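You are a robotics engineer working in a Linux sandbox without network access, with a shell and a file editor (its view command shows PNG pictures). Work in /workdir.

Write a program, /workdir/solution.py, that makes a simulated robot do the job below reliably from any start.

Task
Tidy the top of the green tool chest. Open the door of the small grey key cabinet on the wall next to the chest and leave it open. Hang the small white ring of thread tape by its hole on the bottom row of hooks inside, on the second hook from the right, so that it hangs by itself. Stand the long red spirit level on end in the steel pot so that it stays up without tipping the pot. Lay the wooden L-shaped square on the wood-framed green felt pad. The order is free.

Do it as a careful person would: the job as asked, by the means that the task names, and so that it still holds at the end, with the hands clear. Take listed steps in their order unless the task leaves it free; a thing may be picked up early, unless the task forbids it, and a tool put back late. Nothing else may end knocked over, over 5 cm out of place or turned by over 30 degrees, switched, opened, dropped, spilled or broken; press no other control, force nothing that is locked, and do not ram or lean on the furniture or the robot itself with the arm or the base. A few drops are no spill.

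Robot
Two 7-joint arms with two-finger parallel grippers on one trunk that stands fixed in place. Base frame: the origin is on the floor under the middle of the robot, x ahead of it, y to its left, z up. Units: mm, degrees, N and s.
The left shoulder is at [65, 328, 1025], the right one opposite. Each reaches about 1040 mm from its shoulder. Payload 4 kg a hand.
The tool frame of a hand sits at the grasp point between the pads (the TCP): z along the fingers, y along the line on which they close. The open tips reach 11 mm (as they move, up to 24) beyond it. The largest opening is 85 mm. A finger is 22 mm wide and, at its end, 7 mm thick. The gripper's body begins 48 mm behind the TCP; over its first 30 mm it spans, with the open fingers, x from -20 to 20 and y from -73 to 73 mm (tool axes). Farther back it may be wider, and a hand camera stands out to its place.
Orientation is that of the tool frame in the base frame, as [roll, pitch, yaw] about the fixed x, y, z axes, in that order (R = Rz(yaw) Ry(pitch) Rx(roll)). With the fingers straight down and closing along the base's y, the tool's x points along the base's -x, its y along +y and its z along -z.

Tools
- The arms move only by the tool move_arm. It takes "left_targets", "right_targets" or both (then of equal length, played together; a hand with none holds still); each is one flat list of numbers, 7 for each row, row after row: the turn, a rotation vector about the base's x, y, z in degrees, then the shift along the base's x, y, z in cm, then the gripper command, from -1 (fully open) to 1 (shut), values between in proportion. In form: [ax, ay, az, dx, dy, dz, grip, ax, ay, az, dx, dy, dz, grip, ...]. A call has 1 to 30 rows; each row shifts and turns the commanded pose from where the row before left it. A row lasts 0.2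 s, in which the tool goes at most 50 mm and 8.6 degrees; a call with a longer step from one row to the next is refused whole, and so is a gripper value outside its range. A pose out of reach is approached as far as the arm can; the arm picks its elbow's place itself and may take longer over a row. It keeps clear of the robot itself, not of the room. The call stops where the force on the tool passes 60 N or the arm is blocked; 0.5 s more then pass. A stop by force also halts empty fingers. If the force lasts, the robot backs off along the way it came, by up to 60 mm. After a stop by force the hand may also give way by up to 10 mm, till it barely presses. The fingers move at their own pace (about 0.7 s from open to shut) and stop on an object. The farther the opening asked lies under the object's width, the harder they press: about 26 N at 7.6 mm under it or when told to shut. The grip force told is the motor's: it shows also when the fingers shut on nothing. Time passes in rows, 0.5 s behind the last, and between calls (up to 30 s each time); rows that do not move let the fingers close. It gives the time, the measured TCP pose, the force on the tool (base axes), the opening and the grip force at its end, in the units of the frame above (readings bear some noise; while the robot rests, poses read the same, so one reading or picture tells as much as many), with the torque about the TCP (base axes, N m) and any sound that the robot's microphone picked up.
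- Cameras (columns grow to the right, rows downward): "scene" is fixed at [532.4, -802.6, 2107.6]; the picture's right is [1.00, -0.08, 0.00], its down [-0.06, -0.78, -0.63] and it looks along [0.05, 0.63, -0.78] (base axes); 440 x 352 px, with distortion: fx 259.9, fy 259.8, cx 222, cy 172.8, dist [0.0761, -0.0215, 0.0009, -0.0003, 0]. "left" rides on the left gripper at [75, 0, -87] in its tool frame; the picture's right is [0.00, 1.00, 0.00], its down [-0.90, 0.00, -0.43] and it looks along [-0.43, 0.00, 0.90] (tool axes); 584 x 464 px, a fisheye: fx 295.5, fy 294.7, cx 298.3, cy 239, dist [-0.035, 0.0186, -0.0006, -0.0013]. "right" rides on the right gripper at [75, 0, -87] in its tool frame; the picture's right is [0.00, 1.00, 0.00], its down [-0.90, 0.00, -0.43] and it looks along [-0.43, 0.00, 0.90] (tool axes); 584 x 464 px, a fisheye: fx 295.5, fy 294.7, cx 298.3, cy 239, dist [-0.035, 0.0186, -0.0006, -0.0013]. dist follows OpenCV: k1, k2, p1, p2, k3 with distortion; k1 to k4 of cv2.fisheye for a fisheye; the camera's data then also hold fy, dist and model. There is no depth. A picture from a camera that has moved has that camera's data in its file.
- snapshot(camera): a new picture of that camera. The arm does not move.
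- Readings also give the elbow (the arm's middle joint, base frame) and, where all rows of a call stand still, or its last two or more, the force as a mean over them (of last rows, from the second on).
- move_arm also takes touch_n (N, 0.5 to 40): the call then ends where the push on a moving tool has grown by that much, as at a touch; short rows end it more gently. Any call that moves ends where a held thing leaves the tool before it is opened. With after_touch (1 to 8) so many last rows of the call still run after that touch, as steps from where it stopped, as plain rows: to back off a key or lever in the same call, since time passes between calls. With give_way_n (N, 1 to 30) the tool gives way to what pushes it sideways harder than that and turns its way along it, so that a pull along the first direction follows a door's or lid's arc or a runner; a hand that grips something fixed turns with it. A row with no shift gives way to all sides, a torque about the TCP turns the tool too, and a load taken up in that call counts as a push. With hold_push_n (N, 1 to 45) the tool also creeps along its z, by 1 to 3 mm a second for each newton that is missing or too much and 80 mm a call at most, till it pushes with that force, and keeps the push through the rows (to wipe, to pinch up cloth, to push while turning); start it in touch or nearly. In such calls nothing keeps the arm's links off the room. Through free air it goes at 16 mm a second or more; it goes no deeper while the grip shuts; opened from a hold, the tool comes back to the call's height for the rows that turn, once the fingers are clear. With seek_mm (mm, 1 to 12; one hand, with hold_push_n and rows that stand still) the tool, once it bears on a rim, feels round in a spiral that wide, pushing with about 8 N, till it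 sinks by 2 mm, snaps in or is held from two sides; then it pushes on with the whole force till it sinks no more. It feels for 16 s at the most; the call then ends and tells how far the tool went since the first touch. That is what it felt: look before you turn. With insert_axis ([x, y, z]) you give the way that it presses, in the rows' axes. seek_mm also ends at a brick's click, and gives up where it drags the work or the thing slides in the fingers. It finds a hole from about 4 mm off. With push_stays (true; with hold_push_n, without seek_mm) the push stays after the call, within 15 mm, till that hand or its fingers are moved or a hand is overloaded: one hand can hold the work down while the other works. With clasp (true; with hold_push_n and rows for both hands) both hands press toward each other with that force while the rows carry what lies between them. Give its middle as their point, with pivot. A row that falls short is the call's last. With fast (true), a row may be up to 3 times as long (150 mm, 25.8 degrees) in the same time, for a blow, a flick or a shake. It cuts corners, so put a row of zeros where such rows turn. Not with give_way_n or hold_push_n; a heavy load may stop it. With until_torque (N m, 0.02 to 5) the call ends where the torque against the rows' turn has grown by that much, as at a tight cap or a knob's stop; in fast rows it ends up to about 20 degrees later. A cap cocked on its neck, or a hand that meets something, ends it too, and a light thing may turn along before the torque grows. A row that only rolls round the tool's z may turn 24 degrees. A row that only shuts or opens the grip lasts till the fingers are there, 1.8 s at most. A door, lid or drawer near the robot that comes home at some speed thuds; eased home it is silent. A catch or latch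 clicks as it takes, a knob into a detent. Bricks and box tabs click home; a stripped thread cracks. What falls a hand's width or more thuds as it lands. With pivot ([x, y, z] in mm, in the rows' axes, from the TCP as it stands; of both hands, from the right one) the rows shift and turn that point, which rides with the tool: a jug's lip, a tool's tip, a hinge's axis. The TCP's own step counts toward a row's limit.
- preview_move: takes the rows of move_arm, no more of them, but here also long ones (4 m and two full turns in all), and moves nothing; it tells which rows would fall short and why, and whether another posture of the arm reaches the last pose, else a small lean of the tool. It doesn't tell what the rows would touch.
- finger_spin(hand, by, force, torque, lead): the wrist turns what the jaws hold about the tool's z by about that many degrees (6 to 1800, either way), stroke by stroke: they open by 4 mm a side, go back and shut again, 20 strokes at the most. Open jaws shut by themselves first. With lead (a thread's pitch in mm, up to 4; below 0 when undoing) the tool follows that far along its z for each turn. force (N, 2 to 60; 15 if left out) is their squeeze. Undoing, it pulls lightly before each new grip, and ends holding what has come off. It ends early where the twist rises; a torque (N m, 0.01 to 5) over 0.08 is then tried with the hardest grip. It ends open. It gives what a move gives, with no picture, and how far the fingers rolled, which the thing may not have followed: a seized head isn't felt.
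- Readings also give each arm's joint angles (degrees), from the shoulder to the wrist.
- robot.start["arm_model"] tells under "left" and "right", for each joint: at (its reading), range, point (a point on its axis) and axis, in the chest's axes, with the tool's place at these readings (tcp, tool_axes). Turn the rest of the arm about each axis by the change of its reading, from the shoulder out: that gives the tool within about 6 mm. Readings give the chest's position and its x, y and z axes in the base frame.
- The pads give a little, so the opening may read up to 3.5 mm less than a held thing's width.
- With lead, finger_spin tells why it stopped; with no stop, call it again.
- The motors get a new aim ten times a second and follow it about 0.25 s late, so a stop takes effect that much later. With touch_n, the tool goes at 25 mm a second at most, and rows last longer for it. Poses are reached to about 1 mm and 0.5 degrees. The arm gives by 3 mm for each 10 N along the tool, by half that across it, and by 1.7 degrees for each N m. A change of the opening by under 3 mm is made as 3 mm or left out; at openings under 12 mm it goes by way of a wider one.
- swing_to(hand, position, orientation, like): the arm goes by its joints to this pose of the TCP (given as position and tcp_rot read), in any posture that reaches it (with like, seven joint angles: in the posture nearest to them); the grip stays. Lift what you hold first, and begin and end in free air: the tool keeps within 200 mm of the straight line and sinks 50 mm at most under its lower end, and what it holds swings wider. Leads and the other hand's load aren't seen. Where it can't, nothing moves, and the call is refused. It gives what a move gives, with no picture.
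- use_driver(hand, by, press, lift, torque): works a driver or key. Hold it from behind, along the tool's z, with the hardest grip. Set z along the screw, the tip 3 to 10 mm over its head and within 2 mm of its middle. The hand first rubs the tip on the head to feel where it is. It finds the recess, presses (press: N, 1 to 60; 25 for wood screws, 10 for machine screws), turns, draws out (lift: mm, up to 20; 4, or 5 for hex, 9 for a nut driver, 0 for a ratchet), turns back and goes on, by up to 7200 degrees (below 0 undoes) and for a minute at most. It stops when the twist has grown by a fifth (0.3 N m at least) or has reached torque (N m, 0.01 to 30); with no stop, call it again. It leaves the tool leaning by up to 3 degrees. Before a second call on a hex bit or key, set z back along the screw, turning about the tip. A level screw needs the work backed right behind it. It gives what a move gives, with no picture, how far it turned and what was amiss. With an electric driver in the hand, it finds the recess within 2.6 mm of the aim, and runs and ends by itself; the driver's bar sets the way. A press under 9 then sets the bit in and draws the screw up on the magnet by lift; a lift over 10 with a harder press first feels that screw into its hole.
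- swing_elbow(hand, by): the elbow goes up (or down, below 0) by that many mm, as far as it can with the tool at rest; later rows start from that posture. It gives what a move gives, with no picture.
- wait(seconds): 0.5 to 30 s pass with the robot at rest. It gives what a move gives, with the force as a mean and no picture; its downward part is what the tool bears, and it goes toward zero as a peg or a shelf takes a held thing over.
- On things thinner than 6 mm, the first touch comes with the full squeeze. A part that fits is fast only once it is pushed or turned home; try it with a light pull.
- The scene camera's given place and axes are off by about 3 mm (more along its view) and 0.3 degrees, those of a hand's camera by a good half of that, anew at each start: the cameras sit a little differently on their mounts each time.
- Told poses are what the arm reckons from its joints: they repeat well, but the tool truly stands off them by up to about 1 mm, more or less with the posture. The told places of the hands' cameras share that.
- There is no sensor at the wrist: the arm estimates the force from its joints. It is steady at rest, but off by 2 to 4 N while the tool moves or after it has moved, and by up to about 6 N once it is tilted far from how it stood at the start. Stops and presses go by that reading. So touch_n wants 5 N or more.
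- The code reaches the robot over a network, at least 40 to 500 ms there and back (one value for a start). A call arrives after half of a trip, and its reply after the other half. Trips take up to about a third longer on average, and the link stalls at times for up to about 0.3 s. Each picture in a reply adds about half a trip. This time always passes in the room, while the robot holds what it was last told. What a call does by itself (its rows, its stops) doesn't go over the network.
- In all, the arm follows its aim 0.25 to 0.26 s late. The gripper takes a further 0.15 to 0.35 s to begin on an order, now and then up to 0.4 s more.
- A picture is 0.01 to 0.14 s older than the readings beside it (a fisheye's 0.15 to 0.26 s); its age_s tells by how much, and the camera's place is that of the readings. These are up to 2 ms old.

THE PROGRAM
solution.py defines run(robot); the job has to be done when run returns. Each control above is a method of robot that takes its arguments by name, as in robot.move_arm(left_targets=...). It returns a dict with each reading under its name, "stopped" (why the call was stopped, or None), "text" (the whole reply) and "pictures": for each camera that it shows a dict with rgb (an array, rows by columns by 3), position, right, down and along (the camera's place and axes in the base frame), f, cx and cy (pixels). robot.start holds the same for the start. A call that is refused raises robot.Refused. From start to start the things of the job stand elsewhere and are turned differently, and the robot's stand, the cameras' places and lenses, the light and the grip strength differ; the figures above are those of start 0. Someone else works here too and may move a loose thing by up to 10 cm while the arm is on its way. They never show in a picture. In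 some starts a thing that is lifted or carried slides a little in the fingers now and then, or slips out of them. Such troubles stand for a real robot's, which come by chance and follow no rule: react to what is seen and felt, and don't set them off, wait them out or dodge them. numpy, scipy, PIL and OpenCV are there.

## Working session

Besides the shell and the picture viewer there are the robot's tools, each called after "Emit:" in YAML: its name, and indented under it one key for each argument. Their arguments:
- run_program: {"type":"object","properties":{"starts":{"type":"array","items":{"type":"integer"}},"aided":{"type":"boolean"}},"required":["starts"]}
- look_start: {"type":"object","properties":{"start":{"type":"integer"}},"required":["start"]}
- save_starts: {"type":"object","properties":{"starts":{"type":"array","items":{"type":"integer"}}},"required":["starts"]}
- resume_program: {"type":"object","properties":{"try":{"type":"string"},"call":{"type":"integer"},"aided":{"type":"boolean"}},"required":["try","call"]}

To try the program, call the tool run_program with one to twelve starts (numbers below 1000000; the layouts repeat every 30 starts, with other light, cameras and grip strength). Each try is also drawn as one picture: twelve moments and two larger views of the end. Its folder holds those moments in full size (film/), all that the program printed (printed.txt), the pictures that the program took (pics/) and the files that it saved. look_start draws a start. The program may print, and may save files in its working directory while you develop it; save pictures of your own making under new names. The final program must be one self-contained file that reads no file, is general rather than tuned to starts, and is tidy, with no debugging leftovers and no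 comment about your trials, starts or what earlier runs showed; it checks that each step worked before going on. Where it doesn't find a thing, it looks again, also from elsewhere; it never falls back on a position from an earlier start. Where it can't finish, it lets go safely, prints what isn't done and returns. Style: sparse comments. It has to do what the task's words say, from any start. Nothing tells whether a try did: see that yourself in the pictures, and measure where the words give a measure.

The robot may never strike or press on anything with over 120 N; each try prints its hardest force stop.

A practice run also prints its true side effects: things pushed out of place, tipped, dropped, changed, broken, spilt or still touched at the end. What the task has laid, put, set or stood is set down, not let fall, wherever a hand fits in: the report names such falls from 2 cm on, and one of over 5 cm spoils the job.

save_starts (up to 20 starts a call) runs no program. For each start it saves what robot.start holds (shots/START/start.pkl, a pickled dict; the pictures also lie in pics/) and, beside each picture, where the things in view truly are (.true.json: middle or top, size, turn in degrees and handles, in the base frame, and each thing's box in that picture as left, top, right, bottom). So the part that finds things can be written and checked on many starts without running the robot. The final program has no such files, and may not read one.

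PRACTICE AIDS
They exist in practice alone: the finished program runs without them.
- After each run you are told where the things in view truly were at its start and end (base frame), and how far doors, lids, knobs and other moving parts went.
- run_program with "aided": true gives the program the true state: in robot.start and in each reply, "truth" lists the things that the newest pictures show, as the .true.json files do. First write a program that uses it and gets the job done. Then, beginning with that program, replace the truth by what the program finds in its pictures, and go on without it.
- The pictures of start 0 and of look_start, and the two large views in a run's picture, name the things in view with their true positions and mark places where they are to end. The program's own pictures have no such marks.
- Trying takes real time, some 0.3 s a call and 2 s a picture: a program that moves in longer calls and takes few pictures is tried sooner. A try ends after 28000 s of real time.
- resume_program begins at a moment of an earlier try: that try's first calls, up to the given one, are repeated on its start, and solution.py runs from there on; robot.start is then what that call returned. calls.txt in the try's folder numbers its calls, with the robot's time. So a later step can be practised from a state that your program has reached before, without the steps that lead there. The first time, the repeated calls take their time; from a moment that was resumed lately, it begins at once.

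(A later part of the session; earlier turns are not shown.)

View /workdir/pics/m.png

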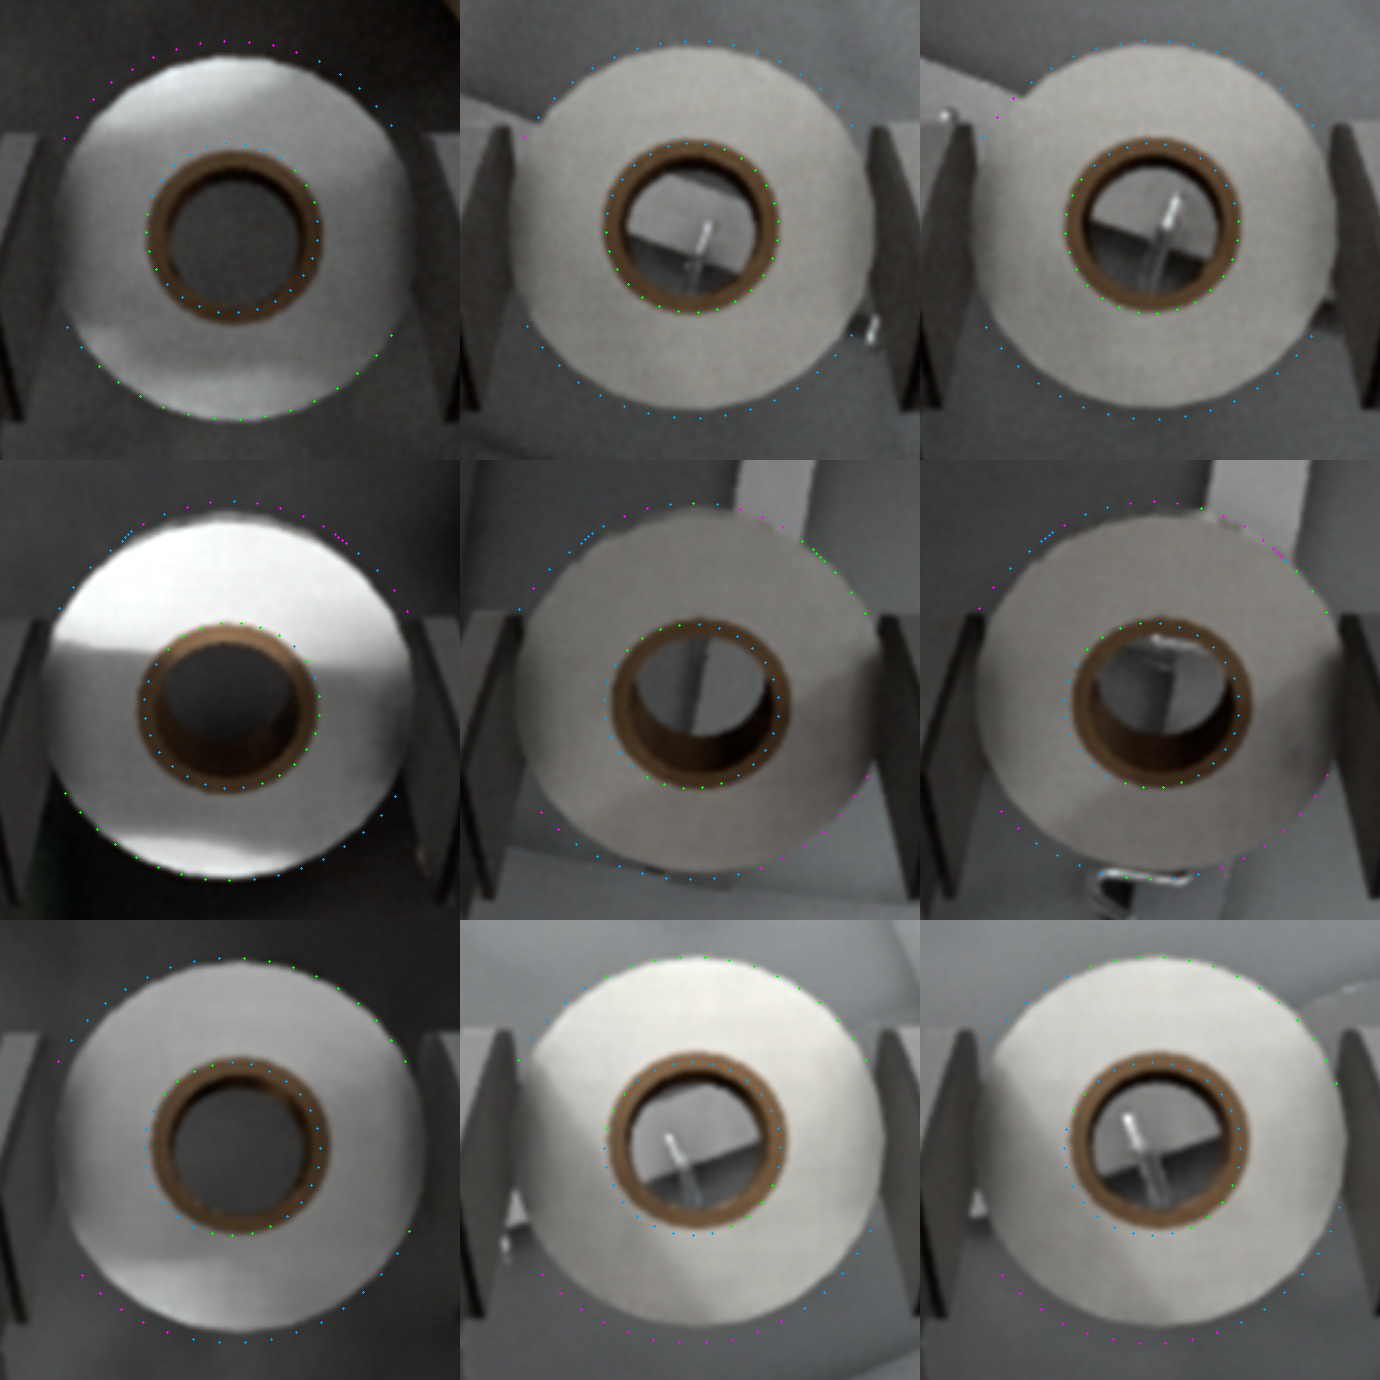

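```bash
cd /workdir && wc -l src/*.py && ls runs | tail -20
```

```text
   26 src/0_head.py
  157 src/a_kin.py
   51 src/b_view.py
  379 src/c_motion.py
  126 src/d_shapes.py
  202 src/e_sight.py
  228 src/f_scene.py
  179 src/g_handling.py
  252 src/h_job.py
 1600 total
004_start0
005_start0
006_start0
007_start0
008_start0
009_start0
010_start0
011_start0
012_start0
013_start1
013_start14
013_start19
013_start27
013_start4
013_start7
014_start27
015_start12
015_start27
015_start4
016_start4
```

```bash
cd /workdir && cat src/0_head.py src/a_kin.py src/b_view.py
```

```text
from collections import namedtuple
from itertools import product

import cv2
import numpy as np
from scipy import ndimage
from scipy.spatial.distance import cdist
from scipy.spatial.transform import Rotation

UP = np.array([0.0, 0.0, 1.0])
OPEN = 85.0
MAT = 960.0
POT_FLOOR = 4.0
FAR = 60.0
GRACE = 4.0
TRAVEL_COST = 0.08
CARRY_COST = 0.12
CAMERA = np.array([75.0, 0.0, -87.0])
CAMERA_PITCH = 25.5

# Balls along the arm: the two joints they lie between, the share of the way, and the radius with a margin.
LINKS = np.array([(1, 3, 0.2, 64), (1, 3, 0.4, 62), (1, 3, 0.6, 62), (1, 3, 0.8, 64), (1, 3, 1, 72), (3, 5, 0.25, 62),
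                  (3, 5, 0.5, 56), (3, 5, 0.75, 56), (3, 5, 1, 62), (5, 6, 0.35, 54), (5, 6, 0.7, 50)])
# The robot's own beam, mast and head, in the trunk's frame.
TRUNK = [((-140, 160), (-450, 450), (-1025, -280)), ((-105, -15), (-45, 45), (-300, 500)),
         ((-110, 75), (-105, 105), (455, 600))]


def unit(v):
    v = np.asarray(v, float)
    return v / np.linalg.norm(v, axis=-1, keepdims=True)


def turn(axis, degrees):
    return Rotation.from_rotvec(unit(axis) * np.radians(degrees)).as_matrix()


def pose(R=np.eye(3), p=(0, 0, 0)):
    T = np.eye(4)
    T[:3, :3], T[:3, 3] = R, p
    return T


def flat_pose(x, y, z, yaw):
    return pose(turn(UP, yaw), (x, y, z))


def inv(T):
    return pose(T[:3, :3].T, -T[:3, :3].T @ T[:3, 3])


def apply(T, points):
    return np.asarray(points, float) @ T[:3, :3].T + T[:3, 3]


def shifted(T, by):
    return pose(T[:3, :3], T[:3, 3] + by)


def tool_axes(z, x):
    z = unit(z)
    x = unit(x - np.dot(x, z) * z)
    return np.column_stack([x, np.cross(z, x), z])


def roll_pitch_yaw(R):
    yaw = np.degrees(np.arctan2(R[1, 0], R[0, 0]))
    R = turn(UP, -yaw) @ R
    return np.r_[np.degrees(np.arctan2([-R[1, 2], -R[2, 0]], [R[1, 1], R[0, 0]])), yaw]


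def gap(A, B):
    """Shift (mm) and rotation vector (degrees) that lead from pose A to pose B."""
    return B[:3, 3] - A[:3, 3], Rotation.from_matrix(B[:3, :3] @ A[:3, :3].T).as_rotvec(degrees=True)


def close(A, B, mm, degrees=180):
    shift, rotation = gap(A, B)
    return np.linalg.norm(shift) <= mm and np.linalg.norm(rotation) <= degrees


def between(A, B, mm, degrees):
    d, r = gap(A, B)
    n = max(1, int(np.ceil(max(np.linalg.norm(d) / mm, np.linalg.norm(r) / degrees))))
    return [pose(Rotation.from_rotvec(r * k / n, degrees=True).as_matrix() @ A[:3, :3], A[:3, 3] + d * k / n)
            for k in range(1, n + 1)]


def spin(axis, angles):
    K = np.cross(np.eye(3), axis)
    a = np.radians(angles)[:, None, None]
    return np.eye(3) + np.sin(a) * K + (1 - np.cos(a)) * (K @ K)


def zyz(R, sign):
    b = sign * np.arccos(np.clip(R[:, 2, 2], -1, 1))
    a = np.arctan2(sign * R[:, 1, 2], sign * R[:, 0, 2])
    c = np.arctan2(sign * R[:, 2, 1], -sign * R[:, 2, 0])
    return np.degrees(np.column_stack([a, b, c]))


class Kinematics:
    """One arm as a chain of screw axes, taken back to its upright zero posture."""

    def __init__(self, model, chest):
        T = np.eye(4)
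        points, axes = [], []
        for p, a, q in zip(apply(chest, model["point"]), unit(model["axis"]) @ chest[:3, :3].T, model["at"]):
            points.append(apply(T, p))
            axes.append(T[:3, :3] @ a)
            R = turn(a, -q)
            T = T @ pose(R, p - R @ p)
        self.points, self.axes = np.array(points), np.array(axes)
        tool = Rotation.from_matrix(np.array(model["tool_axes"]).T).as_matrix()
        self.tool = T @ chest @ pose(tool, model["tcp"])
        self.low, self.high = np.array(model["range"]).T
        self.signs = np.sign(self.axes.sum(1))
        self.shoulder = np.r_[self.points[0, :2], self.points[1, 2]]
        self.upper = self.points[3, 2] - self.points[1, 2]
        self.fore = self.points[5, 2] - self.points[3, 2]
        self.hand = self.tool[2, 3] - self.points[5, 2]

    def chain(self, q):
        """Joint points, joint axes, tool axes and TCP for a batch of postures."""
        q = np.atleast_2d(q)
        R = np.tile(np.eye(3), (len(q), 1, 1))
        p = np.tile(self.points[0], (len(q), 1))
        P, A = [], []
        for i, link in enumerate(np.diff(np.vstack([self.points, self.tool[:3, 3]]), axis=0)):
            P.append(p)
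            A.append(R @ self.axes[i])
            R = R @ spin(self.axes[i], q[:, i])
            p = p + R @ link
        return np.stack(P, 1), np.stack(A, 1), R @ self.tool[:3, :3], p

    def forward(self, q):
        _, _, R, p = self.chain(q)
        return pose(R[0], p[0])

    def margin(self, q):
        return np.minimum(q - self.low, self.high - q).min(-1)

    def reaches(self, T):
        return np.linalg.norm(T[:3, 3] - self.hand * T[:3, 2] - self.shoulder) < self.upper + self.fore - 3

    def track(self, q, T, rounds=4):
        """The postures next to q that reach T (one pose or one each), and how far they miss it."""
        q = np.array(np.atleast_2d(q), float)
        for k in range(rounds + 1):
            P, A, R, p = self.chain(q)
            D = T[..., :3, :3] @ R.transpose(0, 2, 1)
            r = np.column_stack([D[:, 2, 1] - D[:, 1, 2], D[:, 0, 2] - D[:, 2, 0], D[:, 1, 0] - D[:, 0, 1]]) / 2
            e = np.hstack([(T[..., :3, 3] - p) / 300, r])
            if k < rounds:
                J = np.concatenate([np.cross(A, p[:, None] - P) / 300, A], 2)
                step = J @ np.linalg.solve(J.transpose(0, 2, 1) @ J + 2e-4 * np.eye(6), e[:, :, None])
                q += np.clip(np.degrees(step[:, :, 0]), -15, 15)
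        return q, np.linalg.norm(e, axis=1) * 300

    def postures(self, T, count=36):
        """Postures that reach T, all round the elbow's circle and on every branch."""
        wrist = T[:3, 3] - self.hand * T[:3, 2] - self.shoulder
        d = np.linalg.norm(wrist)
        bend = (d * d - self.upper ** 2 - self.fore ** 2) / (2 * self.upper * self.fore)
        if abs(bend) >= 1:
            return np.zeros((0, 7))
        w = wrist / d
        u = unit(UP - w[2] * w)
        swivel = np.linspace(-np.pi, np.pi, count, endpoint=False)[:, None]
        out = np.cos(swivel) * u + np.sin(swivel) * np.cross(w, u)
        c = (self.upper ** 2 + d * d - self.fore ** 2) / (2 * self.upper * d)
        s = np.sqrt(1 - c * c)
        z, x = c * w + s * out, s * w - c * out
        upper = np.stack([x, np.cross(z, x), z], 2)
        elbow = np.degrees(np.arccos(bend))
        rest = (upper @ turn([0, 1, 0], elbow)).transpose(0, 2, 1) @ T[:3, :3] @ self.tool[:3, :3].T
        q = np.vstack([np.column_stack([zyz(upper, a), np.full(count, elbow), zyz(rest, b)])
                       for a in (1, -1) for b in (1, -1)]) * self.signs
        q = q[self.margin(q) > 0]
        if len(q):
            q, miss = self.track(q, T)
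            q = q[(miss < 0.5) & (self.margin(q) > 0)]
        return q


def ramp(values, low, high):
    return np.clip((values - low) / (high - low), 0, 1)


class View:
    """A picture with its camera, and the parts of the robot that stood in its way."""

    def __init__(self, picture, blockers=()):
        self.blockers = list(blockers)
        axes = Rotation.from_matrix(np.column_stack([picture["right"], picture["down"], picture["along"]]))
        self.pose = pose(axes.as_matrix(), picture["position"])
        self.eye = self.pose[:3, 3]
        self.focal = np.array([picture["f"], picture.get("fy", picture["f"])])
        self.centre = np.array([picture["cx"], picture["cy"]])
        self.dist = np.array(picture.get("dist", np.zeros(5)), float)
        self.fisheye = picture.get("model") == "fisheye"
        rgb = cv2.GaussianBlur(np.asarray(picture["rgb"], np.float32), None, 0.7)
        lit = rgb[rgb.min(2) > 20]
        self.rgb = rgb / np.median(lit / lit.mean(1, keepdims=True), 0)
        r, g, b = np.moveaxis(self.rgb, 2, 0)
        self.channels = {"light": (g + b) / 2, "dark": -(g + b) / 2, "red": r - g, "green": 2 * (g - r)}

    def project(self, points):
        x, y, z = np.moveaxis((np.asarray(points, float) - self.eye) @ self.pose[:3, :3], -1, 0)
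        d = self.dist
        if self.fisheye:
            r = np.hypot(x, y) + 1e-9
            t = np.arctan2(r, z)
            t2 = t * t
            s = t * (1 + t2 * (d[0] + t2 * (d[1] + t2 * (d[2] + t2 * d[3])))) / r
            return np.stack([x * s, y * s], -1) * self.focal + self.centre
        x, y = x / np.maximum(z, 1), y / np.maximum(z, 1)
        r2 = x * x + y * y
        s = 1 + r2 * (d[0] + r2 * (d[1] + r2 * d[4]))
        u = x * s + 2 * d[2] * x * y + d[3] * (r2 + 2 * x * x)
        v = y * s + d[2] * (r2 + 2 * y * y) + 2 * d[3] * x * y
        return np.stack([u, v], -1) * self.focal + self.centre

    def sees(self, points, solids=()):
        uv = self.project(points)
        seen = unit(points - self.eye) @ self.pose[:3, 2] > (0.54 if self.fisheye else 0.62)
        seen &= (uv > 3).all(-1) & (uv < np.array(self.rgb.shape[1::-1]) - 4).all(-1)
        for solid in self.blockers + list(solids):
            seen[seen] = ~solid.blocks(self.eye, points[seen], 1.5)
        return seen


def sample(image, uv):
    return ndimage.map_coordinates(image, [uv[..., 1], uv[..., 0]], order=1, mode="nearest")
```

```bash
cd /workdir && cat src/c_motion.py
```

```text
class Trouble(Exception):
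    pass


class Solid:
    """A box in some frame or, with a radius and no extent in x and y, a cylinder along its z."""

    def __init__(self, frame, x, y, z, radius=0.0):
        low, high = np.array([x, y, z], float).T
        self.local = inv(frame @ pose(p=(low + high) / 2))
        self.half, self.radius = (high - low) / 2, radius

    def distance(self, points):
        x, y, z = np.abs(self.local[:3, :3] @ points.reshape(-1, 3).T + self.local[:3, 3:]) - self.half[:, None]
        flat = signed_length(x, y) - self.radius
        return signed_length(flat, z).reshape(points.shape[:-1])

    def blocks(self, eye, points, grow=0.0):
        """Which of the points it hides from the eye."""
        e = apply(self.local, eye)
        d = apply(self.local, points) - e + 1e-7
        half = self.half + [self.radius, self.radius, 0] + grow
        a, b = (-half - e) / d, (half - e) / d
        enter, leave = np.minimum(a, b).max(-1), np.maximum(a, b).min(-1)
        if self.radius:
            square = d[..., 0] ** 2 + d[..., 1] ** 2
            middle = -(d[..., :2] @ e[:2]) / square
            span = np.sqrt(np.maximum(middle ** 2 - (e[:2] @ e[:2] - half[0] ** 2) / square, 0))
            enter, leave = np.maximum(enter, middle - span), np.minimum(leave, middle + span)
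        return np.maximum(enter, 0) < np.minimum(leave, 1)


def signed_length(a, b):
    return np.sqrt(np.maximum(a, 0) ** 2 + np.maximum(b, 0) ** 2) + np.minimum(np.maximum(a, b), 0)


def spare(centres, radii, solids, balls=None):
    """The least free space round each row of balls, up to FAR."""
    least = np.full(len(centres), FAR)
    if not centres.size:
        return least
    low, high = centres.min((0, 1)), centres.max((0, 1))
    middle, extent = (low + high) / 2, np.linalg.norm(high - low) / 2 + radii.max() + FAR
    for solid in solids:
        if solid.distance(middle) < extent:
            least = np.minimum(least, (solid.distance(centres) - radii).min(1))
    if balls is not None:
        for *point, radius in balls[np.linalg.norm(balls[:, :3] - middle, axis=1) - balls[:, 3] < extent]:
            least = np.minimum(least, (np.linalg.norm(centres - point, axis=2) - radii).min(1) - radius)
    return least


def finger_reach(width):
    return np.sqrt(57.15 ** 2 - (width / 2 - 5.4) ** 2) - 32.5


def finger_balls(width):
    tip = finger_reach(width)
    return np.array([(x, side * (width / 2 + 4), tip - back, 6.5)
                     for side in (1, -1) for x in (-5.5, 5.5) for back in (5.5, 17, 29)])


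def gripper_balls(width):
    linkage = [(width / 2 + 13, finger_reach(width) - 50, 19), (50, -66, 25), (17, -68, 24), (45, -90, 24)]
    return np.array([(0, side * y, z, r) for side in (1, -1) for y, z, r in linkage]
                    + [(-38, 0, -100, 29), (55, 27, -148, 27), (55, -27, -148, 27), (0, 0, -108, 42), (0, 0, -145, 47),
                       (80, 0, -100, 25), (48, 0, -112, 22)])


def link_balls(joints):
    first, second, share, radii = LINKS.T
    share = share[:, None]
    return joints[:, first.astype(int)] * (1 - share) + joints[:, second.astype(int)] * share, radii


def carried(balls, R, p):
    return p[:, None] + balls[:, :3] @ R.transpose(0, 2, 1), balls[:, 3]


class Space:
    """What one arm has to keep clear of. Fingers and load may touch the solids named in `touch`."""

    def __init__(self, kin, solids, other=None, width=OPEN, load=None, touch=()):
        self.kin, self.other = kin, other
        self.solids = [s for group in solids.values() for s in group]
        self.untouched = [s for name, group in solids.items() if name not in touch for s in group]
        self.column = Solid(pose(p=kin.shoulder), (0, 0), (0, 0), (-300, 45), 60)
        self.body = gripper_balls(width)
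        self.tips = finger_balls(width) if load is None else np.vstack([finger_balls(width), load])

    def hand(self, R, p):
        return np.minimum(spare(*carried(self.body, R, p), self.solids + [self.column], self.other),
                          spare(*carried(self.tips, R, p), self.untouched + [self.column], self.other))

    def links(self, joints, R, p):
        centres, radii = link_balls(joints)
        least = spare(centres, radii, self.solids, self.other)
        outer, sizes = carried(np.vstack([self.body[-7:], self.tips[::3]]), R, p)
        for k in (0, 2, 4):
            least = np.minimum(least, (np.linalg.norm(outer - centres[:, k:k + 1], axis=2) - sizes).min(1) - radii[k])
        return least

    def __call__(self, q):
        joints, _, R, p = self.kin.chain(q)
        return np.minimum(self.hand(R, p), self.links(joints, R, p))


class Stroke:
    """Straight tool moves from `first` through legs of (pose, space), with a cost of its own."""

    def __init__(self, arm, first, legs, cost=0.0, **notes):
        self.arm, self.first, self.legs, self.cost = arm, first, legs, cost
        self.__dict__.update(notes)

    def steps(self):
        poses = [self.first]
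        for k, (T, space) in enumerate(self.legs):
            poses = poses[-1:] + between(poses[-1], T, 25, 6)
            yield np.array(poses[k > 0:]), space

    def rehearse(self, q=None):
        """Costs, first and last postures of the ways in which the arm can do this, best first."""
        kin = self.arm.kin
        nothing = np.zeros(0), np.zeros((0, 7)), np.zeros((0, 7))
        if not all(kin.reaches(T) for T in [self.first] + [T for T, _ in self.legs]):
            return nothing
        steps = list(self.steps())
        hand, grace = FAR, 0 if q is None else GRACE
        for Ts, space in steps:
            hand = min(hand, space.hand(Ts[:, :3, :3], Ts[:, :3, 3]).min())
            if hand < -grace:
                return nothing
        q = first = kin.postures(self.first) if q is None else np.atleast_2d(q)
        worst = np.zeros(len(q))
        for Ts, space in steps:
            for T in Ts:
                if not len(q):
                    return nothing
                before = q
                q, miss = kin.track(q, T, 3)
                joints, _, R, p = kin.chain(q)
                room, margin, pace = space.links(joints, R, p), kin.margin(q), np.abs(q - before).max(1)
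                worst = np.maximum(worst, np.maximum(40 - room, 0) + 1.5 * np.maximum(20 - margin, 0)
                                   + 1.5 * np.maximum(28 - q[:, 3], 0) + np.maximum(pace - 12, 0))
                good = (miss < 1.5) & (room > -grace) & (margin > 5 - grace) & (pace < 30)
                q, first, worst = q[good], first[good], worst[good]
        order = np.argsort(worst)
        return worst[order] + self.cost + 1.5 * max(15 - hand, 0), first[order], q[order]

    def check(self):
        """The poses of the stroke, provided that the arm can make it from where it stands."""
        lead_in = Stroke(self.arm, self.arm.tcp, [(self.first, self.legs[0][1])] + self.legs)
        if not len(lead_in.rehearse(self.arm.q)[0]):
            raise Trouble(f"the {self.arm.name} arm has no room for its next move")
        return [self.first] + [T for T, _ in self.legs]


Plan = namedtuple("Plan", "cost stroke firsts last")


def best_strokes(strokes, start=None, weight=TRAVEL_COST):
    """The cheapest Plan, counting the way from `start` or from where the arm is; None if no stroke can be made."""
    best = None
    for stroke in sorted(strokes, key=lambda s: s.cost):
        if best and stroke.cost + 8 > best.cost:
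            break
        costs, first, last = stroke.rehearse()
        costs = costs + weight * np.linalg.norm(first - (stroke.arm.q if start is None else start), axis=1)
        order = np.argsort(costs)
        if len(order) and (not best or costs[order[0]] < best.cost):
            order = order[costs[order] < costs[order[0]] + 8][:6]
            best = Plan(costs[order[0]], stroke, first[order], last[order[0]])
    return best


class Router:
    """Finds joint moves from a posture to one of several goals, by growing a tree from either side."""

    def __init__(self, space, start, goals, shunned, rng):
        self.space, self.shunned, self.rng = space, shunned, rng
        self.ends = np.vstack([start, goals])
        self.tight = space(self.ends) - 1

    def advance(self, a, b, margin):
        """The share of each way from a to b that is free. Close to a tight end less room is asked."""
        a, b = np.broadcast_arrays(np.atleast_2d(a), b)
        counts = (np.abs(b - a).sum(1) / 6).astype(int) + 1
        way, share = np.repeat(np.arange(len(a)), counts), np.concatenate([np.arange(1, n + 1) / n for n in counts])
        q = a[way] + share[:, None] * (b - a)[way]
        away = cdist(q, self.ends, "chebyshev")
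        blocked = self.space(q) < np.minimum(margin, (self.tight + 0.6 * away).min(1))
        blocked |= cdist(q, self.shunned, "chebyshev").min(1, initial=np.inf) < np.minimum(20, away.min(1))
        free = np.ones(len(a))
        np.minimum.at(free, way[blocked], (share - 1 / counts[way])[blocked])
        return free

    def connect(self, margin, rounds):
        kin, rng = self.space.kin, self.rng
        q, parent = self.ends, np.arange(len(self.ends))
        side, fresh = parent > 0, parent[1:]
        for k in range(rounds):
            distances = cdist(q[fresh], q) + 1e6 * (side[fresh, None] == side)
            order = np.argsort(distances.min(1))[:8]
            a, b = fresh[order], distances.argmin(1)[order]
            joined = np.flatnonzero(self.advance(q[a], q[b], margin) == 1)
            if len(joined):
                path = sorted([a[joined[0]], b[joined[0]]], key=lambda node: side[node])
                while parent[path[0]] != path[0]:
                    path.insert(0, parent[path[0]])
                while parent[path[-1]] != path[-1]:
                    path.append(parent[path[-1]])
                return q[path]
            aims = rng.choice(q, 40) + rng.normal(size=(40, 7)) * rng.uniform(10, 35 + 3 * k, (40, 1))
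            aims = np.clip(aims, kin.low + [8, 8, 8, 15, 8, 8, 8], kin.high - 8)
            near = (cdist(aims, q) + 1e6 * (side == k % 2)).argmin(1)
            share = self.advance(q[near], aims, margin)[:, None]
            grown = share[:, 0] > 0
            fresh = np.r_[0, len(q) + np.arange(grown.sum())]
            q = np.vstack([q, (q[near] + np.where(share < 1, 0.8 * share, 1) * (aims - q[near]))[grown]])
            parent, side = np.r_[parent, near[grown]], np.r_[side, side[near[grown]]]
        return None

    def shorten(self, path, margin):
        for k in range(12):
            last = np.flatnonzero(np.r_[1, self.advance(path[0], path[2:], margin) == 1]).max() if len(path) > 2 else 0
            path = np.delete(path, np.arange(1, last + 1), 0)[::-1]
            for n in range(1, len(path) - 1):
                a, via, b = path[n - 1:n + 2]
                options = via + ((a + b) / 2 - via) * self.rng.uniform(0, 1, (10, 7)) ** self.rng.uniform(0.3, 3, (10, 1))
                options = options[(self.advance(a, options, margin) == 1) & (self.advance(b, options, margin) == 1)]
                path[n] = min([via, *options], key=lambda q: np.linalg.norm(q - a) + np.linalg.norm(q - b))
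        return path

    def route(self):
        for margin, rounds in ((35, 12), (25, 20), (12, 40)):
            path = self.connect(margin, rounds)
            if path is not None:
                path = self.shorten(path, margin)
                return [piece for a, b in zip(path, path[1:])
                        for piece in np.linspace(a, b, int(np.abs(a - b).max() / 55) + 2)[1:]]
        return None


class Arm:
    def __init__(self, name, kin):
        self.name, self.kin = name, kin
        self.width = OPEN
        self.load = None
        self.settled = False
        self.lens_error = np.zeros(3)

    def read(self, reply):
        self.q = np.array(reply[self.name + "_joint angles"], float)
        self.tcp = pose(Rotation.from_euler("xyz", reply[self.name + "_tcp_rot"], degrees=True).as_matrix(),
                        reply[self.name + "_position"])
        self.opening = reply[self.name + "_opening"]
        if self.load:
            self.load.pose = self.tcp @ self.load.grip

    def balls(self, q=None, loaded=True):
        joints, _, R, p = self.kin.chain(self.q if q is None else q)
        hand = np.vstack([gripper_balls(self.opening), finger_balls(self.opening)[::3]])
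        if loaded and self.load:
            hand = np.vstack([hand, self.load.balls_at(self.load.grip)])
        return np.vstack([np.column_stack([c[0], r]) for c, r in (link_balls(joints), carried(hand, R, p))])


class Mover:
    """Moves the arms among the solids known so far. An arm that isn't `settled` makes way for the other."""

    def __init__(self, robot):
        self.robot = robot
        start = robot.start
        trunk = pose(np.array(start["chest axes"], float).T, start["chest position"])
        self.arms = [Arm(name, Kinematics(start["arm_model"][name], trunk)) for name in ("left", "right")]
        self.solids = {"trunk": [Solid(trunk, *box) for box in TRUNK]}
        self.work_zones = []
        self.rng = np.random.default_rng(0)
        self.read(start)

    def read(self, reply):
        for arm in self.arms:
            arm.read(reply)
        return reply["stopped"]

    def other(self, arm):
        return self.arms[self.arms[0] is arm]

    def space(self, arm, width, load=None, touch=(), **changed):
        other = self.other(arm)
        solids = {**self.solids, **changed,
                  "other shoulder": [Solid(pose(p=other.kin.shoulder), (0, 0), (0, 0), (-300, 60), 65)]}
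        return Space(arm.kin, solids, other.balls() if other.settled or other.load else None, width, load, touch)

    def present_space(self, arm, **changed):
        return self.space(arm, arm.opening, arm.load.balls_at(arm.load.grip) if arm.load else None, **changed)

    def rows(self, arm, rows, **options):
        command = float(np.clip(1 - 2 * arm.width / OPEN, -1, 1))
        flat = [float(v) for shift, rotation in rows for v in (*rotation, *(np.asarray(shift) / 10), command)]
        return self.read(self.robot.move_arm(**{arm.name + "_targets": flat}, **options))

    def grip(self, arm, width):
        if arm.width != width:
            arm.width = width
            self.rows(arm, [(np.zeros(3), np.zeros(3))] * 3)

    def follow(self, arm, *targets, mm=25, degrees=5, **options):
        """Straight moves through the targets; tells why the arm stopped early, if it did."""
        poses = [arm.tcp]
        for T in targets:
            poses += between(poses[-1], T, mm, degrees)
        rows = [gap(a, b) for a, b in zip(poses, poses[1:])]
        for k in range(0, len(rows), 30):
            stopped = self.rows(arm, rows[k:k + 30], **options)
            if stopped:
                return stopped
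        return None

    def move(self, arm, *targets, **options):
        stopped = self.follow(arm, *targets, **options)
        if stopped or not close(arm.tcp, targets[-1], 8):
            raise Trouble(f"the {arm.name} arm did not get where it was sent ({stopped or 'short'})")

    def swing(self, arm, q, depth=0):
        """A move by the joints, in halves where the robot refuses it whole."""
        T = arm.kin.forward(q)
        try:
            stopped = self.read(self.robot.swing_to(hand=arm.name, position=T[:3, 3].tolist(), like=q.tolist(),
                                                    orientation=roll_pitch_yaw(T[:3, :3]).tolist()))
        except self.robot.Refused:
            return depth < 2 and self.swing(arm, (arm.q + q) / 2, depth + 1) and self.swing(arm, q, depth + 1)
        if stopped:
            raise Trouble(f"the {arm.name} arm was stopped on its way ({stopped})")
        return True

    def drive(self, arm, goals):
        """Brings the arm to one of the postures, by a new route whenever it strays or is refused."""
        shunned = np.zeros((0, 7))
        for _ in range(6):
            space = self.present_space(arm)
            space.other = self.other(arm).balls()
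            path = Router(space, arm.q, goals, shunned, self.rng).route()
            if path is None:
                break
            for q in path:
                if not self.swing(arm, q):
                    shunned = np.vstack([shunned, (arm.q + 2 * q) / 3])
                    break
                if q is path[-1]:
                    return
                if np.abs(arm.q - q).max() > 12:
                    break
        raise Trouble(f"the {arm.name} arm found no way")

    def park(self, arm, keep_off):
        """Takes an arm out of the work zones and off the given postures of the other arm."""
        other = self.other(arm)
        space = self.present_space(arm, zones=self.work_zones)
        space.other = np.vstack([other.balls(q) for q in (other.q, *keep_off)])
        if space(arm.q)[0] < 25:
            q = arm.q[None]
            for spread in (60, 40, 25, 15):
                tried = self.rng.choice(q, 2000) + self.rng.normal(size=(2000, 7)) * spread
                q = np.vstack([q, np.clip(tried, arm.kin.low + 20, arm.kin.high - 20)])
                q = q[np.argsort(np.linalg.norm(q - arm.q, axis=1) - 5 * space(q))[:12]]
            self.drive(arm, q[:4])
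        arm.settled = True

    def travel(self, plan):
        arm = plan.stroke.arm
        other = self.other(arm)
        if not (other.settled or other.load):
            self.park(other, (plan.firsts[0], plan.last))
        arm.settled = False
        self.drive(arm, plan.firsts)
        return arm
```

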